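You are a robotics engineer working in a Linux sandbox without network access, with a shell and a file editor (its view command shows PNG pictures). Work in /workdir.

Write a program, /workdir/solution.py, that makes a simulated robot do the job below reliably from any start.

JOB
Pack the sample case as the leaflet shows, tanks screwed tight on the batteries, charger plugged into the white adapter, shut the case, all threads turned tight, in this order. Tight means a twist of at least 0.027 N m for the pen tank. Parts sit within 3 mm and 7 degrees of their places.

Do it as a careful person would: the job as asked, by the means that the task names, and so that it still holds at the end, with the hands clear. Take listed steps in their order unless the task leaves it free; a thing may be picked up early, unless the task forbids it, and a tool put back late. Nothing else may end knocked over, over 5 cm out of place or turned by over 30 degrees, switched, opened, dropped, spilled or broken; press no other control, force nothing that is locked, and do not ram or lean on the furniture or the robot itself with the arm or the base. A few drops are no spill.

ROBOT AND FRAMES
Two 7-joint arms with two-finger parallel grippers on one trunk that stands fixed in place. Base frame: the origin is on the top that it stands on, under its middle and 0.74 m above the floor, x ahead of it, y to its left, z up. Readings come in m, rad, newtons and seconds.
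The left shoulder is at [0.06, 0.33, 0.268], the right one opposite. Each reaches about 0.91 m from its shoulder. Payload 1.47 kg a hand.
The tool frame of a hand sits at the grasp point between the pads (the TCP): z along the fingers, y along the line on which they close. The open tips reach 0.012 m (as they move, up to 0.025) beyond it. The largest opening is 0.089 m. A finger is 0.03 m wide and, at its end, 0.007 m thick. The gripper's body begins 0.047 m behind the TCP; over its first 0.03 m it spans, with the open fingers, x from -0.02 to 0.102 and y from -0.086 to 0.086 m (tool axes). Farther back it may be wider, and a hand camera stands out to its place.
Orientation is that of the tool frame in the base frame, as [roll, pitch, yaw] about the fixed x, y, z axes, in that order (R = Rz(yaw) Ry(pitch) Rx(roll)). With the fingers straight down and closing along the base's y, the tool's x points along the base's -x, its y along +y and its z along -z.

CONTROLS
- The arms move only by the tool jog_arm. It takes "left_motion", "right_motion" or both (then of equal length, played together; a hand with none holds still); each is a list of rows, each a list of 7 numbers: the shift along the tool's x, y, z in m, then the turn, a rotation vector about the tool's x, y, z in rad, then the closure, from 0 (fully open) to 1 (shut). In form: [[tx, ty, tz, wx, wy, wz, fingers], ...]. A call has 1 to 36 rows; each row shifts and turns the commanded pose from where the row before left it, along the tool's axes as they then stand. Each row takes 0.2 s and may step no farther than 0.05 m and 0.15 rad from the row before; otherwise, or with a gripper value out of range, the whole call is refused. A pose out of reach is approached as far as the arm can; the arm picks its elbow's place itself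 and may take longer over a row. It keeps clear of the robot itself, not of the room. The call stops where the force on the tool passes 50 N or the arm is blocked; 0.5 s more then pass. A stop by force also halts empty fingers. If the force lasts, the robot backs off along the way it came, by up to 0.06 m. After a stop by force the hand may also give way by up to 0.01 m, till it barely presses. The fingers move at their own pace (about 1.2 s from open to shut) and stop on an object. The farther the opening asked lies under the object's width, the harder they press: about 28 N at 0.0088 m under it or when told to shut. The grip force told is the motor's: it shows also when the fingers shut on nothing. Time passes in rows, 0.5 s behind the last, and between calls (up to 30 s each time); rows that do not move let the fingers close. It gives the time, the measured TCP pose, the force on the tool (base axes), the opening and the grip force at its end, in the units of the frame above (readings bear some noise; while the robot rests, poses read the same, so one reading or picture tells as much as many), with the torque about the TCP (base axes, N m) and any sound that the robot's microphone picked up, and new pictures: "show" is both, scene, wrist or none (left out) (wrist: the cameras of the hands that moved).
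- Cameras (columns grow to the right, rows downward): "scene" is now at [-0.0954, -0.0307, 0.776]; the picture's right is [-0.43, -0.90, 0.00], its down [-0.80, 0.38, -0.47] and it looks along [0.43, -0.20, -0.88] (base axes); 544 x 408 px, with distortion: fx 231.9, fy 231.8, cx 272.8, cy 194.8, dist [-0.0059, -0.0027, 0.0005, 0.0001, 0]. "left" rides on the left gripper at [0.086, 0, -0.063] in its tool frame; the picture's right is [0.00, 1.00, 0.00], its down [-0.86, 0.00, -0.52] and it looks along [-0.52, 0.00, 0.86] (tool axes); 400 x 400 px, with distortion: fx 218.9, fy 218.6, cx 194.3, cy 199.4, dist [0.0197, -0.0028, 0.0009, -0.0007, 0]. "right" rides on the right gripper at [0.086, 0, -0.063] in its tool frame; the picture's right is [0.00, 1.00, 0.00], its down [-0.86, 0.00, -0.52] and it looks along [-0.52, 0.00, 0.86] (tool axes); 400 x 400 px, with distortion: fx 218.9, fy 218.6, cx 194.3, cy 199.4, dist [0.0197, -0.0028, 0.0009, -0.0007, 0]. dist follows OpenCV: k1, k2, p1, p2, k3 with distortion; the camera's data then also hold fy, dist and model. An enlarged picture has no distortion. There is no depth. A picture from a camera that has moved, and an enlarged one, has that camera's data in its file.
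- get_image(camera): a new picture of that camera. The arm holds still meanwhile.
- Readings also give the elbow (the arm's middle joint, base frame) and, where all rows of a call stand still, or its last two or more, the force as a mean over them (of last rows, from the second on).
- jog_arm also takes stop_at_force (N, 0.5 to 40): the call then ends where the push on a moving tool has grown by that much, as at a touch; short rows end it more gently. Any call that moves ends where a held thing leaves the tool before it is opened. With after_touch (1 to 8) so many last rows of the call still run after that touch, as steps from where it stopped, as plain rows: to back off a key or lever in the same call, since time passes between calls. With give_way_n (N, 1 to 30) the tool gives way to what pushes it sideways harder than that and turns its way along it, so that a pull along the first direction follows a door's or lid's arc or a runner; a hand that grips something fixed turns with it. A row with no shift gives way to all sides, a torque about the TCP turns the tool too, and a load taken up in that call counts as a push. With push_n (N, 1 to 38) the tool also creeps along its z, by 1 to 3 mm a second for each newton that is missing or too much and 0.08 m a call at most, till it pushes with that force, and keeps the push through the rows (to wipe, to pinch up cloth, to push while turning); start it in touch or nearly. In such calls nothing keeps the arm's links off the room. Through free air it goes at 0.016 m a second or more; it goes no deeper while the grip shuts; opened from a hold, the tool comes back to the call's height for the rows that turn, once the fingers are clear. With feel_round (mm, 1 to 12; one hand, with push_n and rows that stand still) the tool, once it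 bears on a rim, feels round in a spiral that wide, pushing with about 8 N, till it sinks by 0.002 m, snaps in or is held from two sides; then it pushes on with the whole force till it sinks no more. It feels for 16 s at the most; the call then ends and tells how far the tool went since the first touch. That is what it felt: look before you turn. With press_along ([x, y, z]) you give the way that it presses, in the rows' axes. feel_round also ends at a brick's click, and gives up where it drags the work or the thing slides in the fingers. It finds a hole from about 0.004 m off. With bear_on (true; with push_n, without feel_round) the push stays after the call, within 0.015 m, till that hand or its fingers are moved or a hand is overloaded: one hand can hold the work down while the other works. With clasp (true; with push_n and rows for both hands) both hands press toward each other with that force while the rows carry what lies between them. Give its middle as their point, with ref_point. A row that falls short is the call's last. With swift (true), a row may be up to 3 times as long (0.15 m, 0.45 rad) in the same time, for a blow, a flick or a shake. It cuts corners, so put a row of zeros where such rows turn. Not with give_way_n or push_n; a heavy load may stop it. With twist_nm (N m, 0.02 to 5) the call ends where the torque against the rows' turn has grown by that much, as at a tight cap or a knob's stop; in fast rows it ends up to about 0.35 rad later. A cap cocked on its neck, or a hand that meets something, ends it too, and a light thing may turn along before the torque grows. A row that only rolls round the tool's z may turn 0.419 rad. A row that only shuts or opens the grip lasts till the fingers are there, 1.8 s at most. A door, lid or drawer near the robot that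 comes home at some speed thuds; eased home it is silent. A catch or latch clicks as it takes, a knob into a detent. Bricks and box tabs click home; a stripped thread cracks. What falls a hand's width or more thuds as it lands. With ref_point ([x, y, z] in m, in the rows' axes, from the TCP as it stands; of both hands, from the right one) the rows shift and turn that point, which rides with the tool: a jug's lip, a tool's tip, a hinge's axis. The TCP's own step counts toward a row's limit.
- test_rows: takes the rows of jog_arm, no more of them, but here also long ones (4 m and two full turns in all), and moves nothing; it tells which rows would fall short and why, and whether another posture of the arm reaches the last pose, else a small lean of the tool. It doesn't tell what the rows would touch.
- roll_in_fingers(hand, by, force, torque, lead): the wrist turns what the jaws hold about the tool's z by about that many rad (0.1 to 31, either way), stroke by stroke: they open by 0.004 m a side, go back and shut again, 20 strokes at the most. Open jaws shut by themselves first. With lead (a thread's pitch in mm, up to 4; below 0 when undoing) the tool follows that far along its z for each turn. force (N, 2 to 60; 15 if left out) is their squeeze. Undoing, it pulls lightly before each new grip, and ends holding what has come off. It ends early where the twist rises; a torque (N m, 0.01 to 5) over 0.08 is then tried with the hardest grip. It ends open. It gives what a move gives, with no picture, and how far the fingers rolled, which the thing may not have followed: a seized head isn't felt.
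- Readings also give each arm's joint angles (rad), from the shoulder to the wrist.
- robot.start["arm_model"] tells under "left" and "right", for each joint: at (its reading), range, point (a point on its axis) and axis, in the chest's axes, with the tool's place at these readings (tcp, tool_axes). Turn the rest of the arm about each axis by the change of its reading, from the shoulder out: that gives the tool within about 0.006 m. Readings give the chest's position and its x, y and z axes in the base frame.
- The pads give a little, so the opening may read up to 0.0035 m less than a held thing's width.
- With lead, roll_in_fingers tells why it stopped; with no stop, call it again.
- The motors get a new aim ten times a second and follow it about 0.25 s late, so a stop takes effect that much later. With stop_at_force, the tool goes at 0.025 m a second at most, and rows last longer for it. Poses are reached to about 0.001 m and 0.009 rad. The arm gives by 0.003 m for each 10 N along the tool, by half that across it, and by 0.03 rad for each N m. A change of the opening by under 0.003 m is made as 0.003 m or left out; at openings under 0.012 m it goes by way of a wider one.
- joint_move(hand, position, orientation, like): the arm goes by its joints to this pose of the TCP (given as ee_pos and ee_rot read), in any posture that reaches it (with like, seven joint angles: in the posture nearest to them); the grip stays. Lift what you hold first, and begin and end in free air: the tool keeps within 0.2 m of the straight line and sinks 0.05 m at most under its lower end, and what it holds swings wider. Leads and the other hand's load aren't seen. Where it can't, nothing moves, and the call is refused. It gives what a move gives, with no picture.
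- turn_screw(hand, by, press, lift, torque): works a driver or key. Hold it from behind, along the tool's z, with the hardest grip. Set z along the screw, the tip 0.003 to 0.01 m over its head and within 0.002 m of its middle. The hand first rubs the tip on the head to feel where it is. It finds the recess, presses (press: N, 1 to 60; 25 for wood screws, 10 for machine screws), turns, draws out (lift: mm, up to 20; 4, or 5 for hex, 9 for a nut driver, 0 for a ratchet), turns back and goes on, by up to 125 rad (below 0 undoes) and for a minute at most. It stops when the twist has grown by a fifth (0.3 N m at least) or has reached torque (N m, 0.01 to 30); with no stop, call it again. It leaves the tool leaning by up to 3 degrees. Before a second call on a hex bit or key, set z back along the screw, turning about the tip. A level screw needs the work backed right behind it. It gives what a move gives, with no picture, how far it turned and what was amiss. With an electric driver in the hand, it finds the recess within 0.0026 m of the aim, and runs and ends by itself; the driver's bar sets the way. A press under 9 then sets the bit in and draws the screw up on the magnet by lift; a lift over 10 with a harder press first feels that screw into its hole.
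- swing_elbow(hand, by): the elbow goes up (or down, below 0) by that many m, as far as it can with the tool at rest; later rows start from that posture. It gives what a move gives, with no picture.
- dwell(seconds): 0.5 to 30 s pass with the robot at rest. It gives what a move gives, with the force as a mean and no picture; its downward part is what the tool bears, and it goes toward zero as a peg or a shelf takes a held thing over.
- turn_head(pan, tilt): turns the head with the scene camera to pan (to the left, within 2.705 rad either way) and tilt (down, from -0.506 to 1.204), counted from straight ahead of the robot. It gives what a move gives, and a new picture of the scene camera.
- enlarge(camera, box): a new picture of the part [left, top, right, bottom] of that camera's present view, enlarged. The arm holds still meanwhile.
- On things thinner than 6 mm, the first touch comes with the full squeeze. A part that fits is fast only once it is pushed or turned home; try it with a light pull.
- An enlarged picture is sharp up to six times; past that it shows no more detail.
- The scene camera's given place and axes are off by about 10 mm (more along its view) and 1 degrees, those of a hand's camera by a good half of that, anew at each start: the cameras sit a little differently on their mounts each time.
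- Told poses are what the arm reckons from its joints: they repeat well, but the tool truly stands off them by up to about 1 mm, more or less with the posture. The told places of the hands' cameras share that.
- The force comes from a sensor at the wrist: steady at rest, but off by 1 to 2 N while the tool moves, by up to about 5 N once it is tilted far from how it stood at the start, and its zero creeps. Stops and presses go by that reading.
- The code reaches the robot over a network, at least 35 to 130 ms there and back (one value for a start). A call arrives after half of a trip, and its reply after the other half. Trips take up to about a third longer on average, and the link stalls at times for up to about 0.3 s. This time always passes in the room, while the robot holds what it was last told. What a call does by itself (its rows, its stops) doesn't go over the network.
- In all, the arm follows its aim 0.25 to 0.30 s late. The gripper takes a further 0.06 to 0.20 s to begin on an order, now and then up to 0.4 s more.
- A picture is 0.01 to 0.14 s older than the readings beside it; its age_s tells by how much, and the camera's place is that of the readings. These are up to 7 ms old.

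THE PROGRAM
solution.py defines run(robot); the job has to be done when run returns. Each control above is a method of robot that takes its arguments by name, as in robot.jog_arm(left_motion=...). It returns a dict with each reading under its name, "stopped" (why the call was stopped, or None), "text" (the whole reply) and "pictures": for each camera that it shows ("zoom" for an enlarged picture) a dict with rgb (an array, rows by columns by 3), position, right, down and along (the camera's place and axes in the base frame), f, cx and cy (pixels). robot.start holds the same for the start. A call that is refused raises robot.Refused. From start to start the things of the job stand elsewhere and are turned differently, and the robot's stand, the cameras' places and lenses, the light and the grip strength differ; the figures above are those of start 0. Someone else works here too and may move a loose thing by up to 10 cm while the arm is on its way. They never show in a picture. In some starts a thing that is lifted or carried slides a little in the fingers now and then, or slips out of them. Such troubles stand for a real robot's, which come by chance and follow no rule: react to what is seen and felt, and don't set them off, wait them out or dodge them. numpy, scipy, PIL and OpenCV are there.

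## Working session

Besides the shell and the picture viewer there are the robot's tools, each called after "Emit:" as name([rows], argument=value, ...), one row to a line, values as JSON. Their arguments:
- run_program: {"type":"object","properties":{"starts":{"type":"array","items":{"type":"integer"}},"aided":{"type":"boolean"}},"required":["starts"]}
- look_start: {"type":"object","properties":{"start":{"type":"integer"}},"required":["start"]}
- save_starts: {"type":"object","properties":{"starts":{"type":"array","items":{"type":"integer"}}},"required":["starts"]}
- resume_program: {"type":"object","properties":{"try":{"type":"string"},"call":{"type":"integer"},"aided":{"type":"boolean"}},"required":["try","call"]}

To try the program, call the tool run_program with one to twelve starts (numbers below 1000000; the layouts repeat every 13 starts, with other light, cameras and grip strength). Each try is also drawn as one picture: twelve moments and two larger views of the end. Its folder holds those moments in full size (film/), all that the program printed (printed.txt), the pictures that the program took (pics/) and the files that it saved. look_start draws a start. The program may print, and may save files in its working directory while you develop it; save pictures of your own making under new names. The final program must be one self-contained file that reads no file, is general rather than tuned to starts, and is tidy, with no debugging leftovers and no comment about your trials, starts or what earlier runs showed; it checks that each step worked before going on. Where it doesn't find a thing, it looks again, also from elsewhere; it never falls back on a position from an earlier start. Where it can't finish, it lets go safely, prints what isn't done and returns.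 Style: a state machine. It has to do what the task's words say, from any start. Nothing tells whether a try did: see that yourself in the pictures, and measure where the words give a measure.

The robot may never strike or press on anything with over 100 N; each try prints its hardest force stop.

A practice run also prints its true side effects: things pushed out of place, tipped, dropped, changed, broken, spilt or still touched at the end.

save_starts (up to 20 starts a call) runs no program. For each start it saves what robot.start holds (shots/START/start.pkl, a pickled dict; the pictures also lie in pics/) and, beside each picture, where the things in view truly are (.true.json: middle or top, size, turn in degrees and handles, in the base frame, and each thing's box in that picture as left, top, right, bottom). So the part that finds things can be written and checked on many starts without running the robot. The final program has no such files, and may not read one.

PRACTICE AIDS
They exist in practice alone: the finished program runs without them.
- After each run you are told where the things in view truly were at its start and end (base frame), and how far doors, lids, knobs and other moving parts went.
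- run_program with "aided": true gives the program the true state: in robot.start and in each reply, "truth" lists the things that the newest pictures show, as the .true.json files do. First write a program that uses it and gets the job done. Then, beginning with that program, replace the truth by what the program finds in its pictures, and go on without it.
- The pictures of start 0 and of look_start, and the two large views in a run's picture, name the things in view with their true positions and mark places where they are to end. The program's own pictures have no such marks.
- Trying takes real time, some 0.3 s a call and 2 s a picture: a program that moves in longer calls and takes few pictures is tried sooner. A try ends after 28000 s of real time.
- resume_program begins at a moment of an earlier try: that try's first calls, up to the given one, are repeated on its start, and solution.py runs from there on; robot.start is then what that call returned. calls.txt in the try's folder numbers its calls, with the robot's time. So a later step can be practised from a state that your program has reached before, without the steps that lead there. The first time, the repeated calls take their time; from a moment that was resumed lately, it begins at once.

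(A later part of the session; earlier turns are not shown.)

```bash
cd /workdir && cat src/g_hand.py src/h_cell.py
```

```text
# ---------------------------------------------------------------- one hand

class Hand:
    """An arm with its gripper and camera.

    aim is the commanded pose, entry the pose in free air from which the present work began, part what the hand
    holds, and hold that part's pose in the tool frame.
    """

    def __init__(self, cell, side):
        self.cell, self.side = cell, side
        self.arm = Arm(cell.readings, side)
        view = cell.readings["pictures"][side]
        self.mount = inv(self.tool) @ frame(view["position"], view["right"], view["along"])
        self.focal, self.centre, self.width = view["f"], np.array([view["cx"], view["cy"]]), len(view["rgb"])
        self.aim, self.closure, self.grey = self.tool, 0.0, None
        self.entry = self.part = self.hold = self.held_width = None

    def read(self, name):
        return np.array(self.cell.readings[f"{self.side}_{name}"], float)

    @property
    def tool(self):
        pose = shift(*self.read("ee_pos"))
        pose[:3, :3] = Rotation.from_euler("xyz", self.read("ee_rot")).as_matrix()
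        return pose

    @property
    def opening(self):
        return float(self.read("grip_width"))

    @property
    def held(self):
        return self.tool @ self.hold

    @property
    def other(self):
        return self.cell.hands["left" if self.side == "right" else "right"]

    @property
    def load(self):
        """Balls round the held part, in the tool frame."""
        return self.part.shape.balls(self.hold) if self.part else NO_LOAD

    def balls(self, joints):
        return np.c_[self.arm.balls(joints, np.vstack([BODY_BALLS * MM, finger_balls(self.opening), self.load]))]

    def planner(self, opening=None, load=None, other_parked=False, walls=None):
        cell, other = self.cell, self.other
        things = np.vstack([other.balls(other.parking if other_parked else other.read("joint angles")), cell.clutter()])
        return Planner(self.arm, self.read("joint angles"), opening or self.opening, self.load if load is None else load,
                       walls or ROOM + cell.lid_boxes(), cell.floors(), things)

    def act(self, control, **arguments):
        """A control that moves this arm; tells whether it ended at a touch or twist that it was told to stop at."""
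        reply = self.cell.call(control, **arguments)
        short = [text for name, text in reply.items() if "out of reach" in name]
        if reply["stopped"] or short or "push_n" in arguments or control == "roll_in_fingers":
            self.aim = self.tool
        if short:
            raise Trouble(f"the {self.side} hand is out of reach: {short[0]}")
        if self.part and (self.opening < 0.4 * self.held_width or "left the tool" in (reply["stopped"] or "")):
            part, pose, self.part = self.part, self.held, None
            part.pose, part.known = pose, False
            raise Trouble(f"the {part.name} slipped out of the {self.side} hand")
        if reply["stopped"] and "asked" not in reply["stopped"]:
            raise Trouble(f"the {self.side} hand was stopped: {reply['stopped']}")
        return bool(reply["stopped"])

    def jog(self, rows, **options):
        return self.act("jog_arm", **{f"{self.side}_motion": [[*map(float, row), self.closure] for row in rows]}, **options)

    def follow(self, poses, **options):
        """Move through poses that lie close together; tells whether a touch ended the move."""
        rows = [offset(np.eye(4), inv(before) @ after) for before, after in zip([self.aim] + poses, poses)]
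        self.aim = poses[-1]
        return any(self.jog(rows[first:first + 36], **options) for first in range(0, len(rows), 36))

    def move(self, goal, speed=0.1, **options):
        """A straight move; tells whether a touch ended it."""
        change = offset(self.aim, goal)
        count = int(max(np.linalg.norm(change[:3]) / (0.2 * speed), np.linalg.norm(change[3:]) / 0.12)) + 1
        return self.follow([nudge(self.aim, change * step / count) for step in range(1, count + 1)], **options)

    def creep(self, goal, what):
        """A slow straight move close by other things, on which nothing should be touched."""
        if self.move(goal, 0.025, stop_at_force=6):
            raise Trouble(f"the {self.side} hand met something on its way to {what}")

    def settle(self, goal, point, tolerance=0.3 * MM):
        """A short move, corrected until a point of the tool lies where it should."""
        self.move(goal, 0.03)
        for attempt in range(6):
            error = apply(goal, point) - apply(self.tool, point)
            if np.linalg.norm(error * (1, 1, 0.5)) < tolerance * (1 + 0.15 * attempt):
                break
            self.move(shift(*0.7 * error) @ self.aim)

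    def travel(self, goal, joints):
        """Go to a pose in a chosen posture, round everything that is in the way; tells whether there was a way."""
        shunned = []
        while len(shunned) < 4 and (path := self.planner().route(joints, shunned)):
            stops, self.entry = [self.read("joint angles")], None
            for end in path:
                length = np.abs((end - stops[-1]) * (1, 1, 1, 1, 1, 1, 0.5)).max()
                stops += list(np.linspace(stops[-1], end, int(length / 0.7) + 2)[1:])
            try:
                for stop in stops[1:]:
                    self.swing(goal if stop is stops[-1] else self.arm.tool(stop), stop)
            except Refusal:
                shunned.append((self.read("joint angles") + stop) / 2)
                continue
            self.entry = goal
            return True
        return False

    def swing(self, pose, joints):
        angles = Rotation.from_matrix(pose[:3, :3]).as_euler("xyz")
        self.act("joint_move", hand=self.side, position=pose[:3, 3].tolist(), orientation=angles.tolist(),
                 like=joints.tolist())
        self.aim = pose

    def reach(self, choices, margin=WORK_MARGIN, **setting):
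        """Go to the first pose of the first choice whose further poses can then be reached in straight moves."""
        for poses in choices:
            tried = []
            for _, joints in self.planner(**setting).postures(poses, margin):
                if len(tried) < 3 and all(np.abs(joints - earlier).max() > 0.25 for earlier in tried):
                    if self.travel(poses[0], joints):
                        return poses
                    tried.append(joints)
        raise Trouble(f"the {self.side} hand finds no free posture")

    @property
    def parking(self):
        return np.array(OUT_OF_THE_WAY if self.side == "left" and self.part is None else PARKING[self.side])

    def park(self, joints=None):
        joints = self.parking if joints is None else np.array(joints)
        if np.abs(joints - self.read("joint angles")).max() > 0.2 and not self.travel(self.arm.tool(joints), joints):
            raise Trouble(f"the {self.side} hand finds no way to its parking place")

    def open_to(self, opening):
        self.closure = float(np.clip(1 - opening / FULL_OPENING, 0, 1))
        self.jog([np.zeros(6)])

    def grasp(self, part, pose, width):
        """Shut the fingers on a part that lies at this pose. The pads centre it and turn it parallel to themselves."""
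        before = self.opening
        self.open_to(0)
        if abs(self.opening + MM - width) > 3 * MM:
            self.open_to(before)
            raise Trouble(f"the {self.side} hand did not get hold of the {part.name}")
        hold = inv(self.tool) @ pose @ shift(*part.shape.middle)
        gripped_side = unit(hold[1, :3] * (0, 1, 1) if part.is_round else np.round(hold[1, :3]))
        hold = nudge(hold, np.r_[0, -hold[1, 3], 0, np.cross(hold[:3, :3] @ gripped_side, (0, 1, 0))])
        self.part, self.hold, self.held_width = part, hold @ shift(*-part.shape.middle), self.opening

    def release(self, gap):
        part, pose, self.part = self.part, self.held, None
        self.open_to(self.opening + 2 * gap)
        part.pose, part.known = pose, True

    def viewing(self, point, distance, yaw, slant=0.0):
        """The pose from which the camera looks at a point, slanted from the vertical toward the heading yaw."""
        camera = shift(*point) @ turn(z=yaw) @ turn(y=slant) @ frame(distance * UP, (0, -1, 0), -UP)
        return camera @ inv(self.mount)

    def look(self, points=None, margin=0.0):
        """An enlarged picture of the points with a margin round them, or the whole view."""
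        camera, low, size = self.tool @ self.mount, np.zeros(2), self.width
        if points is not None:
            local = apply(inv(camera), points)
            local[:, 2] = np.maximum(local[:, 2], 0.03)
            pixels = np.clip(self.centre + self.focal * local[:, :2] / local[:, 2:], 0, self.width)
            size = np.ptp(pixels, axis=0).max() + 2 * margin * self.focal / local[:, 2].mean()
            size = int(np.clip(size, self.width / 6 + 1, self.width))
            low = np.clip((pixels.min(0) + pixels.max(0) - size) / 2, 0, self.width - size)
        return self.develop(self.enlarge(*map(int, low), size))

    def overview(self):
        """Nearly the whole view, sharper than one picture shows it. The first one gives the camera's grey."""
        size = int(0.44 * self.width)
        starts = self.width // 2 + 4 - size, self.width // 2 - 4
        shot = stitch([self.enlarge(left, top, size) for top in starts for left in starts])
        if self.grey is None:
            self.grey = self.develop(shot).grey()
        return self.develop(shot)

    def enlarge(self, left, top, size):
        return self.cell.call("enlarge", camera=self.side, box=[left, top, left + size, top + size])["pictures"]["zoom"]

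    def develop(self, shot):
        return Picture(shot, self.tool @ self.mount, 0.0 if self.grey is None else self.grey)

    def calibrate(self):
        """Find how the camera really sits, from the edges of its own fingers, shut and open."""
        nominal, tool, views = self.mount, np.eye(4), []
        for opening, sides, margin in ((0.014, [(1, -1)], 0.02), (FULL_OPENING, [(1,), (-1,)], 0.008)):
            self.open_to(opening)
            for signs in sides:
                corners = [(x, sign * (self.opening / 2 + y), finger_tip(self.opening) - z)
                           for sign in signs for x in (-0.016, 0.016) for y in (0, 0.012) for z in (0, 0.025)]
                picture = self.look(apply(self.tool, corners), margin)
                picture.pose, picture.eye = nominal, nominal[:3, 3]
                views.append((picture, finger_outline(self.opening)))
            if len(views) == 1:
                moves = np.eye(6)[:3] * 2 * MM
                score = contrast_score(picture, *views[0][1](picture, tool), 1.2 * MM)
                tool = search(score, lattice(tool, moves, (10, 10, 10)), moves)[0][0]
            tool, share = fit(views, tool, [10 * MM] * 3 + [0.008] * 3, 1.5 * MM, prior=np.eye(4))
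            if share < 0.7:
                self.mount = nominal
                raise Trouble(f"the {self.side} camera does not make out its fingers")
            self.mount = inv(tool) @ nominal

    def hides(self, eye, points, margin=0.8 * MM):
        return hidden_by_fingers(self.tool, self.opening, eye, points, margin)


# ---------------------------------------------------------------- the work cell

LID_LENGTH, LID_THICKNESS = 0.178, 0.022
LID = Shape([("black", 0, ring(125, 11, 0), 178, ring(125, 11, 0))])
# Postures in which a hand waits low over the table, and one in which the empty left arm leaves the most room.
PARKING = {"left": (-0.29, -0.31, 0.53, 2.53, 0.2, 0.9, 0.09), "right": (-0.6, 0.25, -0.33, 1.95, 0.1, 0.96, -0.98)}
OUT_OF_THE_WAY = (1.16, 0.1, -1.05, 1.45, 0.1, 1.6, 0.1)


class Cell:
    """The robot, its hands, and what is known of the case and the parts."""

    def __init__(self, robot):
        self.robot, self.readings, self.sounds = robot, dict(robot.start), []
        self.hands = {side: Hand(self, side) for side in ("left", "right")}
        self.items = make_parts()
        self.case, self.case_known, self.lid_angle, self.racks = None, False, None, NO_LOAD

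    def call(self, control, **arguments):
        try:
            reply = getattr(self.robot, control)(**arguments)
        except self.robot.Refused as refusal:
            raise Refusal(f"{control} was refused: {refusal}") from refusal
        self.readings.update(reply)
        self.sounds += [reply["heard"]] if "heard" in reply else []
        return reply

    @property
    def parts(self):
        """The items to pack, and the parts that are still to be joined to them."""
        return self.items + [item.mate for item in self.items if item.mate]

    def holder(self, part):
        return next((hand for hand in self.hands.values() if hand.part is part), None)

    def whereabouts(self):
        """The pose of each part whose place is known."""
        return {part: self.holder(part).held if self.holder(part) else self.case @ part.seat if part.packed else part.pose
                for part in self.parts if part.known}

    def lid(self, angle):
        """The lid's frame: from the hinge, x along it and z out through its top."""
        return self.case @ shift(HINGE_X) @ turn(y=-angle)

    def lid_boxes(self):
        """Boxes round the lid, or round all places where it may stand."""
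        if self.case is None:
            return [(shift(0.2, -0.24, 0.1), (0.1, 0.18, 0.112))]
        angles = np.array([80, 90, 100]) * DEG if self.lid_angle is None else [self.lid_angle]
        return [(self.lid(angle) @ shift(0.09, 0, 0.011), (0.093, 0.126, 0.014)) for angle in angles]

    def floors(self):
        return [TABLE] + ([] if self.case is None else [(self.case @ shift(z=-0.01), (0.09, 0.126, 0.01))])

    def clutter(self, but=None):
        """Balls round the racks and the parts that rest."""
        return np.vstack([self.racks] + [part.shape.balls(pose) for part, pose in self.whereabouts().items()
                                         if part is not but and not self.holder(part)])

    def screen(self, but=None, margin=0.8 * MM, depth=np.inf):
        """A function of an eye and points: which sight lines meet a finger, or a held or packed part.

        A part up to the given depth behind a point counts too, as it spoils the contrast there.
        """
        things = [(part.shape, inv(pose)) for part, pose in self.whereabouts().items()
                  if part is not but and (part.packed or self.holder(part))]
        fingers = [(hand.tool, hand.opening) for hand in self.hands.values()]

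        def hidden(eye, points):
            reach = np.linalg.norm(points - eye, axis=1) + depth
            behind = [hidden_by_fingers(tool, opening, eye, points, margin) for tool, opening in fingers]
            behind += [shape.cast(apply(to_shape, eye), apply(to_shape, points), margin)[0] < reach
                       for shape, to_shape in things]
            return np.any(behind, 0)
        return hidden

    def measure_case(self, picture):
        outline = case_outline(self.screen(margin=2 * MM))
        level = shift(*self.case[:2, 3], FOAM_TOP) @ turn(z=heading(self.case[:3, 0]))
        moves, case, share = np.eye(6)[[0, 1, 5]] * [[2 * MM], [2 * MM], [DEG]], level, 0.0
        if len(outline(picture, level)[0]) > 40:
            score = contrast_score(picture, *outline(picture, level), 1.5 * MM)
            start = search(score, lattice(level, moves, (5, 5, 3)), moves)[0][0]
            case, share = fit([(picture, outline)], start, [0.01, 0.01, 0.001, 0.003, 0.003, 0.1], 2 * MM)
        unmoved = self.case_known and np.abs(offset(level, case) / ([2.5 * MM] * 3 + [DEG] * 3)).max() < 1
        self.note("case", share, offset(level, case) * [1e3, 1e3, 1e3, 57, 57, 57])
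        self.case_known = share > (0.55 if unmoved else 0.75)
        if not self.case_known:
            raise Trouble("the case is not where it was")
        self.case = case

    def check_case(self, hand):
        self.measure_case(hand.look(apply(self.case, FOAM_POINTS)))

    def measure_resting(self, part, pictures, freedom=ON_ITS_LEVEL):
        pose, score, share = locate(part.shape, part.pose, [(picture, self.screen(part)) for picture in pictures], *freedom)
        self.note("resting", part.name, score, share, offset(part.pose @ shift(*part.shape.middle), pose @ shift(*part.shape.middle)) * [1e3, 1e3, 1e3, 57, 57, 57])
        part.known = score > 0.3 and share > 0.5
        if not part.known:
            raise Trouble(f"the {part.name} is not where it was")
        part.rest_at(pose)

    def follow_slide(self, picture, holder, outline, axes, spread, counts):
        """The pose of a held part and the share of its outline found; it may have slid or turned by up to counts steps."""
        views, held = [(picture, outline)], holder.held
        pivot = apply(inv(holder.hold), (0, 0, finger_tip(holder.opening) - 0.008))
        pose, share = fit(views, held, spread, 1.5 * MM, axes, pivot=pivot)
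        self.note("   still", share, offset(holder.hold @ shift(*pivot), inv(holder.tool) @ pose @ shift(*pivot)) * [1e3, 1e3, 1e3, 57, 57, 57])
        if share < 0.8 and len(outline(picture, held)[0]) >= 8:
            steps = np.array([1.2 * MM] * 3 + [3 * DEG] * 3)
            score = contrast_score(picture, *outline(picture, held), 0.7 * MM)
            for start in (held, *search_near(score, held, steps, counts, pivot, axes)[0][:2]):
                slid, slid_share = fit(views, start, np.maximum(spread, steps * counts / 4), 1.5 * MM, axes, held, pivot)
                if slid_share > max(share + 0.12, 0.55):
                    pose, share = slid, slid_share
                    self.note("   slid", slid_share, offset(holder.hold @ shift(*pivot), inv(holder.tool) @ slid @ shift(*pivot)) * [1e3, 1e3, 1e3, 57, 57, 57])
        return pose, share

    def measure_held(self, hand, picture):
        """Find how a part lies in the camera's own hand, across the line of sight; edges from pad to pad show a slide."""
        shape, between_pads = hand.part.shape, hand.tool[:3, 1]
        outline = shape_outline(shape, self.screen(hand.part, depth=0), ("cream",))

        def crosswise(picture, pose):
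            points, across, brighter = outline(picture, pose)
            keep = np.abs(across @ hand.hold[1, :3]) < 0.75
            return points[keep], across[keep], brighter[keep]

        middle = hand.held @ shift(*shape.middle)
        sight = unit(middle[:3, 3] - picture.eye)
        axes = frame((0, 0, 0), np.cross(between_pads, sight), sight)[:3, :3]
        pose, share = self.follow_slide(picture, hand, crosswise, axes, [MM, 0.1 * MM, MM, 0.001, 0.01, 0.001],
                                        (7, 0, 0, 0, 0, 0))
        pose, whole = fit([(picture, outline)], pose, [0.01 * MM, 0.3 * MM, 0.01 * MM, 0.005, 0.0002, 0.005], MM, axes,
                          pivot=shape.middle)
        slide, swing = offset(middle, pose @ shift(*shape.middle)).reshape(2, 3)
        self.note("held", hand.part.name, share, whole, np.r_[slide @ axes / MM, swing @ axes / DEG])
        if max(share, whole) > 0.45:
            seen = np.r_[slide - (slide @ sight) * sight, (swing @ sight) * sight]
            hand.hold = inv(hand.tool) @ nudge(middle, seen) @ shift(*-shape.middle)

    def sight(self, picture, holder):
        """The pose of a part in the other hand, whose place the two arms do not reckon quite alike."""
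        outline = shape_outline(holder.part.shape, self.screen(holder.part), ())
        pose, share = self.follow_slide(picture, holder, outline, holder.tool[:3, :3], [MM] * 3 + [0.01, 0.02, 0.01],
                                        (7, 0, 7, 0, 4, 0))
        self.note("sight", holder.part.name, share, offset(holder.held, pose) * [1e3, 1e3, 1e3, 57, 57, 57])
        if share < 0.45:
            raise Trouble(f"the {holder.part.name} is not made out from the other hand")
        return aligned(pose, holder.held) if holder.part.is_round else pose

    def check_hold(self, hand):
        self.measure_held(hand, hand.look(hand.part.shape.points(hand.held), 0.012))
```

```bash
cd /workdir && cat src/h_finder.py src/i_handling.py src/j_pens.py
```

```text
# ---------------------------------------------------------------- finding things

# Where a hand looks (x, y), and toward which side its camera stands back from there (degrees). Three views cover the work.
VIEWS = [("right", 0.29, -0.25, 0), ("right", 0.24, -0.55, 0), ("left", 0.26, 0.05, 0), ("left", 0.28, 0.2, -30),
         ("left", 0.28, -0.06, 35), ("right", 0.28, -0.42, -35), ("right", 0.28, -0.7, 30), ("right", 0.33, -0.1, -20)]
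# Places on the table where a part may be put down for a while, the handiest first.
SPOTS = sorted(((x, y, 0.0) for x in np.arange(0.21, 0.4, 0.03) for y in np.arange(0.1, 0.32, 0.03)),
               key=lambda spot: np.hypot(spot[0] - 0.33, spot[1] - 0.24))


class Finder:
    """Searches overviews for the case, the parts and clear spots."""

    def __init__(self, cell):
        self.cell, self.clear = cell, {}

    def missing(self):
        return [part for part in self.cell.parts if not part.known]

    def visit(self, side, x, y, toward):
        hand = self.cell.hands[side]
        hand.other.park()
        if hand.part is None:
            hand.open_to(FULL_OPENING)
        hand.reach([hand.viewing((x, y, RACK_HEIGHT), 0.31, (toward + swing) * DEG, slant * DEG)]
                   for slant in (30, 40) for swing in (0, -20, 20))
        return self.overview(hand)

    def overview(self, hand):
        """A picture and what hides things in it. The case is sought in it at once if its place is not known."""
        picture = hand.overview()
        if not self.cell.case_known:
            self.find_case(picture)
        hidden = self.cell.screen(margin=2 * MM)
        self.note_spots(picture, hidden)
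        return picture, hidden

    def find_case(self, picture):
        cell, before = self.cell, self.cell.case
        places = work_grid(5 * MM, FOAM_TOP)
        places = places[picture.shows(picture.pixels(places))]
        tones = picture.sample(picture.tones, picture.pixels(places)[None])[0]
        places = places[(np.abs(np.diff(tones)).max(1) < 0.1) & (np.abs(tones.mean(1)) < 0.7)]
        if not len(places):
            return
        score = contrast_score(picture, FOAM_POINTS[::7], FOAM_ACROSS[::7], FOAM_BRIGHTER[::7], 4 * MM)
        moves = np.eye(6)[[0, 1, 5]] * [[3 * MM], [3 * MM], [2 * DEG]]
        poses = spread_out(places, [turn(z=yaw * DEG) for yaw in range(-72, 73, 4)])
        cell.case = search(score, poses, moves, 20)[0][0]
        try:
            cell.measure_case(picture)
            if before is None:
                self.read_tags(picture)
        except Trouble:
            cell.case, cell.case_known = before, False

    def read_tags(self, picture):
        """Give each bottle and pen the pocket that bears its colour."""
        def agreement(colour, x, y):
            spots = apply(self.cell.case, np.array([(x + dx, y + dy, 0) for dx in (-2, 0, 2) for dy in (-1, 1)]) * MM)
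            return picture.sample(picture.likeness(colour), picture.pixels(spots)[None]).mean()

        rows = max(itertools.permutations(BOTTLE_ROWS),
                   key=lambda rows: sum(agreement(colour, -78.6, y) for colour, y in zip(BOTTLE_COLOURS, rows)))
        seats = {f"{colour} bottle": placed_at(-8.5, y, -0.2, 180) for colour, y in zip(BOTTLE_COLOURS, rows)}
        if min(agreement(colour, -78.6, y) for colour, y in zip(BOTTLE_COLOURS, rows)) < 0.1:
            raise Trouble("the tags cannot be read")
        rows = sorted(PEN_ROWS, key=lambda x: agreement("purple", x, -118.2))
        seats |= {f"{colour} battery": placed_at(x, -31, -0.75, 90) for colour, x in zip(PEN_COLOURS, rows)}
        for item in self.cell.items:
            item.seat = seats.get(item.name, item.seat)

    def note_spots(self, picture, hidden):
        """A spot is clear where the picture shows no edge round it."""
        detail = np.abs(cv2.GaussianBlur(picture.tones, (0, 0), 2) - cv2.GaussianBlur(picture.tones, (0, 0), 5)).max(2)
        disc = np.array([(x, y, 0) for x in range(-40, 41, 2) for y in range(-40, 41, 2) if np.hypot(x, y) <= 40]) * MM
        for spot in SPOTS:
            if not picture.conceals(spot + disc[::10], hidden).any():
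                self.clear[spot] = picture.sample(detail, picture.pixels(spot + disc)[None]).max() < 0.02

    def clear_spots(self, part):
        others = [other.shape.points(pose) for other, pose in self.cell.whereabouts().items()
                  if other is not part and not self.cell.holder(other)]
        return [spot for spot in SPOTS
                if self.clear.get(spot) and all(np.linalg.norm(points - spot, axis=1).min() > 0.05 for points in others)]

    def find_parts(self, views):
        """Look for all that is missing; the parts with strong colours first, as they rule places out for the others."""
        for part in sorted(self.missing(), key=lambda part: (part.colour in SHADES, -part.shape.size[0])):
            found = [self.examine(picture, hidden, part, pose) for picture, hidden in views
                     for pose in self.hunches(picture, hidden, part)]
            self.cell.note("find", part.name, np.array(sorted([f[0] for f in found])[::-1][:5]))
            merit, pose = max(found, key=lambda candidate: candidate[0], default=(0, None))
            if merit > 0.55:
                part.pose, part.known = pose, True

    def open_places(self, picture, hidden, height):
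        """Points of a level that the picture shows, away from the lid and the parts that are known."""
        places = work_grid(3 * MM, height)
        places = places[picture.shows(picture.pixels(places), 8)]
        free = ~hidden(picture.eye, places)
        if self.cell.case_known:
            free &= box_distance(self.cell.case, (0.088, 0.125, 0.03), places) > 5 * MM
            for share in np.linspace(0, 0.8, 20):
                free &= box_distance(*self.cell.lid_box(), places + share * (picture.eye - places)) > 5 * MM
        for part, pose in self.cell.whereabouts().items():
            free &= box_distance(pose @ shift(*part.shape.middle), part.shape.size / 2, places) > 4 * MM
        return places[free]

    def hunches(self, picture, hidden, part, count=4):
        """The poses, well apart, at which the part's colours roughly agree with the picture."""
        stance = (turn(z=np.pi) @ UPRIGHT if part.stands else np.eye(4)) @ shift(*-part.shape.middle)
        places = self.open_places(picture, hidden, part.height)
        likeness = picture.likeness(part.colour).astype(np.float32)
        blobs = cv2.GaussianBlur(likeness, (0, 0), 4) - cv2.GaussianBlur(likeness, (0, 0), 25)
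        places = places[np.argsort(-picture.sample(blobs, picture.pixels(places + 0.007 * UP)[:, None])[:, 0])[:1500]]
        poses = spread_out(places, [turn(z=yaw * DEG) @ stance for yaw in range(0, 1 if part.stands else 360, 12)])
        score = colour_score(picture, part.shape, apply(inv(stance), 0.3 * UP), 2.5 * MM)
        values, middles = in_batches(score, poses), apply(poses, part.shape.middle)
        for _ in range(count):
            best = values.argmax()
            if values[best] < 0.25:
                return
            yield poses[best]
            values[np.linalg.norm(middles - middles[best], axis=1) < 0.02] = 0

    def examine(self, picture, hidden, part, pose):
        """A hunch made exact, with whichever end ahead suits better: its merit and its pose."""
        to_middle, found = shift(*part.shape.middle), []
        for swing in (0,) if part.stands else (0, np.pi):
            start = nudge(pose @ to_middle, np.r_[0, 0, 0, 0, 0, swing]) @ inv(to_middle)
            for shifts, turns in ((4, 7), (1, 2)):
                start = match(picture, part.shape, start, (shifts, shifts, 0, 0, 0, 0 if part.stands else turns), hidden)[0]
            exact, share = fit([(picture, shape_outline(part.shape, hidden))], start,
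                               [5 * MM, 5 * MM, 0.7 * MM, 0.01, 0.01, 0.001 if part.stands else 0.1], 2 * MM, pivot=part.shape.middle)
            score = colour_score(picture, part.shape, apply(inv(exact), picture.eye), MM)(exact[None])[0]
            merit = score * np.sqrt(share)
            found.append((merit + 0.3 * mark_contrast(picture, part, exact), merit, exact))
        return max(found, key=lambda candidate: candidate[0])[1:]


def mark_contrast(picture, part, pose):
    """How plainly a part's mark shows, from 0 to 1; where it faces away, nothing speaks for it or against it."""
    if part.mark is None:
        return 0.0
    spot, facing, step = map(np.array, part.mark)
    if angle_between(facing, apply(inv(pose), picture.eye) - spot) > 78 * DEG:
        return 0.25
    mark, *sides = picture.sample(picture.likeness(part.colour), picture.pixels(apply(pose, [spot, spot - step, spot + step]))[None])[0]
    return np.clip(np.mean(sides) - mark, 0, 1)


# ---------------------------------------------------------------- picking and placing

LIFT = 0.05
PLAY = 0.004


def effort(hand, part, grip, pose, loaded=True):
    """How awkward it is for a hand to come down on a part at this pose; infinite where it cannot."""
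    tool, load = pose @ grip.pose, hand.load(part.shape, inv(grip.pose)) if loaded else NO_LOAD
    parked = hand.other.balls(hand.other.parking)
    found = hand.planner(grip.width + 2 * PLAY, load, parked).postures([raised(tool, LIFT), tool], WORK_MARGIN)
    return found[0][0] if found else np.inf


def choose_grip(hands, part, pose, ways, goals):
    """The cost, hand, grip and pose of the best way to take a part and bring it to each goal in turn.

    Each goal is a list of poses, of which one has to be reached. A standing round part may be taken from any side.
    """
    best = np.inf, None, None, None
    rolls = np.array([0, 1, -1, 2, -2, 3, -3, 4]) * 45 * DEG if part.stands else [0.0]
    for grip, hand in itertools.product(ways, hands):
        cost = grip.drawback + 0.5 * hands.index(hand)
        for choices in goals:
            if cost + 0.7 < best[0]:
                cost += min(effort(hand, part, grip, goal) for goal in choices)
        for roll in rolls:
            if cost + 1.5 * abs(roll) + 0.7 < best[0]:
                total = cost + 1.5 * abs(roll) + effort(hand, part, grip, pose @ turn(x=roll), loaded=False)
                best = min(best, (total, hand, grip, pose @ turn(x=roll)), key=lambda option: option[0])
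    return best


def pick(cell, hand, part, grip):
    hand.other.park()
    hand.open_to(grip.width + 2 * PLAY)
    hand.reach([[raised(part.pose @ grip.pose, LIFT)]])
    cell.measure_resting(hand.look(part.shape.points(part.pose), 0.018), part)
    tool = part.pose @ grip.pose
    hand.move(raised(tool, 0.025))
    hand.settle(raised(tool, 0.02), (0, 0, 0.02), 0.6 * MM)
    hand.creep(raised(hand.aim, -0.02), f"the {part.name}")
    hand.grasp(part, part.pose, grip.width)
    hand.move(raised(hand.aim, LIFT), 0.05)
    hand.entry = hand.aim


def withdraw(hand, gap):
    """Let go and lift the fingers clear."""
    hand.release(gap)
    hand.move(raised(hand.aim, LIFT), 0.05)
    hand.entry = hand.aim


def put_down(cell, hand, goal):
    """Lower the held part at a pose until it rests there."""
    part, tool = hand.part, goal @ inv(hand.hold)
    hand.other.park()
    hand.reach([[raised(tool, LIFT), tool]])
    cell.check_hold(hand)
    tool = goal @ inv(hand.hold)
    hand.creep(raised(tool, 0.008), "the table")
    if not hand.move(raised(tool, -0.004), 0.006, stop_at_force=3):
        raise Trouble(f"the {part.name} found no rest")
    withdraw(hand, PLAY)


def place(cell, hand):
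    """Lower the held part into its pocket; where it bears on the rim, try a little to the sides."""
    part = hand.part
    hand.other.park()
    tool = cell.case @ part.seat @ inv(hand.hold)
    hand.reach([[raised(tool, LIFT), tool]])
    depth = FOAM_TOP - part.shape.points(cell.case @ part.seat)[:, 2].min()
    cell.check_case(hand)
    seat = cell.case @ part.seat
    for height in (depth + 0.012, depth + 0.003):
        cell.check_hold(hand)
        hand.creep(raised(seat @ inv(hand.hold), height), "the case")
    tool, middle = seat @ inv(hand.hold), apply(hand.hold, part.shape.middle)
    ahead = unit(seat[:3, 2 if part.stands else 0] * (1, 1, 0))
    for forth, aside in ((0, 0), (1, 0), (-1, 0), (0, 1), (0, -1), (2, 0), (-2, 0)):
        hand.settle(shift(*0.8 * MM * (forth * ahead + aside * np.cross(UP, ahead))) @ raised(tool, height), middle)
        hand.move(raised(hand.aim, -height - MM), 0.008, stop_at_force=4)
        short = (apply(hand.tool, middle) - apply(tool, middle))[2]
        cell.note("seat", part.name, (apply(hand.tool, middle) - apply(tool, middle)) @ cell.case[:3, :3] / MM, hand.read("wrist_force"))
        if short < 0.55 * depth:
            withdraw(hand, 2.5 * MM)
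            part.packed = True
            hand.open_to(hand.opening + 0.035)
            return check_seat(cell, hand.look(part.shape.points(seat), 0.012), part)
    raise Trouble(f"the {part.name} does not go into its pocket")


def check_seat(cell, picture, part):
    """Make sure that a part lies in its pocket; if it does not, it counts as still to be found and packed."""
    seat, screen = cell.case @ part.seat, cell.screen(part)

    def hidden(eye, points):
        return screen(eye, points) | (points[:, 2] < seat[2, 3] - part.seat[2, 3] - 1.5 * MM)

    pose, share = fit([(picture, shape_outline(part.shape, hidden))], seat, [2 * MM, 2 * MM, 0.05 * MM, 0.002, 0.002, 0.04], 2 * MM,
                      pivot=part.shape.middle)
    error = offset(seat @ shift(*part.shape.middle), pose @ shift(*part.shape.middle))
    score = colour_score(picture, part.shape, apply(inv(pose), picture.eye), MM,
                         lambda points: picture.conceals(apply(pose, points), hidden))(pose[None])[0]
    cell.note("seated", part.name, score, share, error[:3] @ cell.case[:3, :3] / MM, error[3:] @ cell.case[:3, :3] / DEG)
    if share < 0.3 or np.linalg.norm(error[:3]) > 4 * MM or angle_between(pose[:3, 0], seat[:3, 0]) > 7 * DEG:
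        part.packed = part.known = False
        raise Trouble(f"the {part.name} does not lie in its pocket")


# ---------------------------------------------------------------- screwing a tank on a battery

# Where the hands meet: the pose of the thread, with the pen's axis rising toward the left hand.
MEETINGS = [shift(x, y, 0.1) @ turn(z=90 * DEG) @ turn(y=-35 * DEG) for x, y in ((0.34, 0.0), (0.37, 0.0), (0.38, -0.1))]
MOUTHPIECE = 0.009
# The left hand on a tank's mouthpiece, its z along the tank and its camera to one side.
END_GRIP = shift(0.0487 + finger_tip(MOUTHPIECE)) @ frame((0, 0, 0), (0, 1, 0), (-1, 0, 0))
CAMERA_SWEEP = np.array([(0.093 * np.cos(angle), 0.093 * np.sin(angle), -0.075, 0.021) for angle in SIDES[::3]])
FIRST_TURN = 3.0
THREAD_PITCH_MM = 0.5
TIGHT_NM = 0.05


class PenShop:
    """The right hand holds a battery, the left hand screws a tank on it."""

    def __init__(self, cell):
        self.cell, self.left, self.right = cell, cell.hands["left"], cell.hands["right"]

    def meet(self, swing):
        """The right hand presents its part, and the left hand lines up behind it with room to roll by an angle."""
        left, right = self.left, self.right
        left.park()
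        for meeting in MEETINGS:
            try:
                right.reach([[meeting @ inv(right.hold)]])
            except Trouble:
                continue
            self.cell.check_hold(right)
            goal = right.held @ END_GRIP
            poses = [goal @ shift(z=-0.03), goal, goal @ turn(z=swing / 2), goal @ turn(z=swing)]
            found = left.planner(load=CAMERA_SWEEP if swing else NO_LOAD).postures(poses, 4 * MM)
            if found:
                return left.travel(poses[0], found[0][1])
        raise Trouble("the hands find no place to meet")

    def reach_mouthpiece(self):
        """Bring the left fingers round the mouthpiece of what the right hand holds; gives that thing's pose."""
        left, right = self.left, self.right
        left.open_to(0.04)
        self.meet(FIRST_TURN if right.part.loose else 0.0)
        left.creep(right.held @ END_GRIP @ shift(z=-0.005), "the mouthpiece")
        pose = self.cell.sight(left.look(TANK.points(right.held), 0.012), right)
        left.open_to(MOUTHPIECE + 2 * PLAY)
        left.settle(pose @ END_GRIP, apply(inv(END_GRIP), (0.05, 0, 0)))
        return pose

    def hand_over(self):
        left, right = self.left, self.right
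        pose = self.reach_mouthpiece()
        left.grasp(right.part, pose, MOUTHPIECE)
        right.release(0.008)
        right.move(right.aim @ shift(z=-0.04))
        left.entry, right.entry = left.aim, right.aim
        left.hold = aligned(left.hold, inv(END_GRIP))
        self.cell.check_hold(left)

    def joined_pose(self):
        """Where the left hand has to bring the tank; each camera sees the other hand's part from the side."""
        cell, left, right = self.cell, self.left, self.right
        for hand in (left, right):
            cell.check_hold(hand)
        battery_view = left.look(apply(right.held, [(0, 0, 0), (-0.05, 0, 0)]), 0.016)
        tank_view = right.look(apply(left.held, [(0, 0, 0), (0.05, 0, 0)]), 0.016)
        battery, tank = cell.sight(battery_view, right), cell.sight(tank_view, left)
        misfit = combine([(battery_view.eye, left.held, aligned(battery, left.held)),
                          (tank_view.eye, tank, aligned(right.held, tank))])
        self.cell.note("misfit", misfit[:3] @ right.held[:3, :3] / MM, misfit[3:] @ right.held[:3, :3] / DEG)
        return nudge(left.held, misfit)

    def twist(self, angle, **options):
        left = self.left
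        left.follow([left.aim @ left.hold @ turn(x=-part) @ inv(left.hold) for part in np.linspace(0, angle, 22)[1:]], **options)

    def start_thread(self):
        """Set the tank on the battery and turn it until it holds there by itself."""
        left, right = self.left, self.right
        self.meet(FIRST_TURN)
        joined = aligned(right.held, left.held)
        for _ in range(3):
            left.creep(joined @ shift(0.022) @ inv(left.hold), "the battery")
            guess, joined = joined, self.joined_pose()
            if np.linalg.norm(offset(guess, joined) / ([2 * MM] * 3 + [3 * DEG] * 3)) < 1:
                break
        axis, unloaded = joined[:3, 0], right.read("wrist_force")
        for aside in np.array([(0, 0), (1, 0), (-1, 0), (0, 1), (0, -1)]) * 1.3 * MM:
            left.settle(joined @ shift(0.006, *aside) @ inv(left.hold), left.hold[:3, 3])
            touched = left.move(shift(*-0.009 * axis) @ left.aim, 0.006, stop_at_force=2.5)
            self.cell.note("touch", touched, apply(inv(joined), left.held[:3, 3]) / MM, left.read("wrist_force"))
            if touched and (left.held[:3, 3] - joined[:3, 3]) @ axis < 2.8 * MM:
                break
        else:
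            raise Trouble("the tank's stud does not go into the battery")
        self.twist(FIRST_TURN, push_n=4)
        pressed = left.aim
        self.cell.note("turned", apply(inv(joined), left.held[:3, 3]) / MM, left.read("wrist_force"), left.read("ft_torque"))
        for back in (0.0055, 0.007, 0.0085):
            left.move(shift(*back * axis) @ pressed, 0.01)
            holds = (right.read("wrist_force") - unloaded) @ axis > 1.4
            self.cell.note("pulled", (right.read("wrist_force") - unloaded) @ axis, apply(inv(joined), left.held[:3, 3]) / MM, left.read("wrist_force"))
            if holds:
                break
        left.move(shift(*(back - 0.0025) * axis) @ pressed, 0.01)
        if not holds:
            self.twist(-FIRST_TURN)
            raise Trouble("the tank's thread did not take")
        pose = left.held
        right.hold = inv(right.tool) @ aligned(joined, right.held)
        left.release(PLAY)
        right.part.join_mate()
        right.part.loose = True
        left.move(aligned(pose, left.tool @ inv(END_GRIP)) @ END_GRIP, 0.02)

    def tighten(self):
        left, pen = self.left, self.right.part
        if np.linalg.norm(left.tool[:3, 3] - (self.right.held @ END_GRIP)[:3, 3]) > 0.008:
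            self.reach_mouthpiece()
        for _ in range(5):
            stopped = left.act("roll_in_fingers", hand="left", by=15.0, force=15, torque=TIGHT_NM, lead=THREAD_PITCH_MM)
            self.cell.note("rolled", self.cell.readings["fingers rolled"], left.opening)
            if stopped and float(self.cell.readings["fingers rolled"]) < 0.3:
                pen.loose = False
                break
        left.open_to(0.025)
        left.move(left.aim @ shift(z=-0.035))
        left.entry = left.aim
        if pen.loose:
            raise Trouble(f"the tank does not get tight on the {pen.name}")


# ---------------------------------------------------------------- plugging the charger in

SOCKET_UP = shift(z=0.04) @ inv(UPRIGHT)
PLUG_LENGTH = 0.0099


def sight_plug(cell, hand):
    """Find how the held charger stands to the socket. Its own camera cannot tell its tilt, so the other one looks too."""
    adapter, other = hand.part.mate, hand.other
    both = np.vstack([CHARGER.points(hand.held), ADAPTER.points(adapter.pose)])
    side_view = other.look(both, 0.012)
    cell.measure_resting(side_view, adapter)
    from_side = side_view.eye, cell.sight(side_view, hand), adapter.pose
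    own_view = hand.look(both, 0.012)
    cell.measure_held(hand, own_view)
    cell.measure_resting(own_view, adapter)
    misfit = combine([from_side, (own_view.eye, hand.held, adapter.pose)])
    cell.note("plug misfit", misfit[:3] @ adapter.pose[:3, :3] / MM, misfit[3:] @ adapter.pose[:3, :3] / DEG)
    hand.hold = inv(hand.tool) @ nudge(adapter.pose, -misfit)


def plug_in(cell, hand):
    """Push the held charger down into the adapter, which stands on the table with its socket up."""
    charger, adapter, other = hand.part, hand.part.mate, hand.other
    other.park()
    tool, height = adapter.pose @ inv(hand.hold), 0.013
    hand.reach([[raised(tool, 0.035), tool]])
    cell.measure_resting(hand.look(ADAPTER.points(adapter.pose), 0.018), adapter)
    hand.creep(raised(adapter.pose @ inv(hand.hold), 0.025), "the adapter")
    across = heading(adapter.pose[:3, 1] * np.sign(adapter.pose[1, 1]) * other.arm.mirror * -1)
    other.open_to(FULL_OPENING)
    other.reach([other.viewing(adapter.pose[:3, 3], distance, across + swing * DEG, slant * DEG)]
                for swing in (0, 20, -20, 35, -35) for distance, slant in ((0.26, 55), (0.32, 55), (0.32, 40)))
    sight_plug(cell, hand)
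    socket = adapter.pose
    for aside, forth in ((0, 0), (0, 1), (0, -1), (1, 0), (-1, 0), (0, 2), (0, -2)):
        tool = socket @ shift(0, 0.7 * MM * aside, 0.7 * MM * forth) @ inv(hand.hold)
        hand.settle(raised(tool, height), apply(hand.hold, (PLUG_LENGTH, 0, 0)), 0.25 * MM)
        hand.move(raised(hand.aim, 0.004 - height), 0.005, stop_at_force=5)
        cell.note("entered", apply(inv(socket), hand.held[:3, 3]) / MM, hand.read("wrist_force"))
        if hand.held[2, 3] - socket[2, 3] < PLUG_LENGTH - 1.7 * MM:
            break
    else:
        raise Trouble("the plug does not find the socket")
    cell.sounds.clear()
    for force in (18, 26):
        hand.move(raised(hand.aim, -0.018), 0.008, stop_at_force=force)
        cell.note("pushed", apply(inv(socket), hand.held[:3, 3]) / MM, hand.read("wrist_force"), cell.sounds)
        if cell.sounds or hand.held[2, 3] - socket[2, 3] < MM:
            charger.join_mate()
            hand.move(raised(hand.aim, LIFT + 0.004), 0.04)
            hand.entry = hand.aim
            return
    raise Trouble("the plug does not go home")


# ---------------------------------------------------------------- shutting the lid

PUSH_POINT = 0.158


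def lid_pusher(cell, angle, lean, gap=0.0):
    """The pose in which a rounded corner of the shut fingers lies on the lid's top, or their edge on its rim."""
    into = max(angle + lean - 90 * DEG, 0)
    standoff = LID_THICKNESS + gap + (0.004 + (LID_LENGTH - PUSH_POINT) * np.sin(into)) / np.cos(into)
    corner = apply(cell.lid(angle), (PUSH_POINT, 0, standoff))
    return shift(*corner) @ pointing_down(heading(cell.case[:3, 0]), lean) @ shift(-0.012, 0, 0.004 - finger_tip(0))


def shut_lid(cell, hand):
    """Reach behind the lid, ease it down along its arc and press it home; the catch is heard and the height is felt."""
    hand.open_to(0)
    planner = Planner(hand.arm, hand.read("joint angles"), 0.0, NO_LOAD, ROOM, hand.other.balls())
    for lean in np.array([20, 30, 10, 40]) * DEG:
        behind = lid_pusher(cell, LID_OPEN, lean, 0.018)
        arc = [lid_pusher(cell, angle * DEG, lean) for angle in (*range(98, 20, -3), *range(20, 1, -1))]
        found = planner.postures([raised(behind, LIFT), behind, *arc[::4]], WORK_MARGIN)
        if found:
            break
    else:
        raise Trouble("the hand does not get behind the lid")
    hand.travel(raised(behind, LIFT), found[0][1])
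    hand.creep(behind, "the back of the lid")
    cell.sounds.clear()
    shut = lid_pusher(cell, 0, lean)
    if not hand.follow(arc, stop_at_force=10):
        hand.move(raised(shut, -0.006), 0.008, stop_at_force=10)
    gap = hand.tool[2, 3] - shut[2, 3]
    cell.note("lid", gap / MM, cell.sounds, hand.read("wrist_force"))
    hand.move(raised(hand.aim, LIFT))
    hand.entry = hand.aim
    if abs(gap) > 2.5 * MM or not cell.sounds:
        raise Trouble("the lid did not shut")
```

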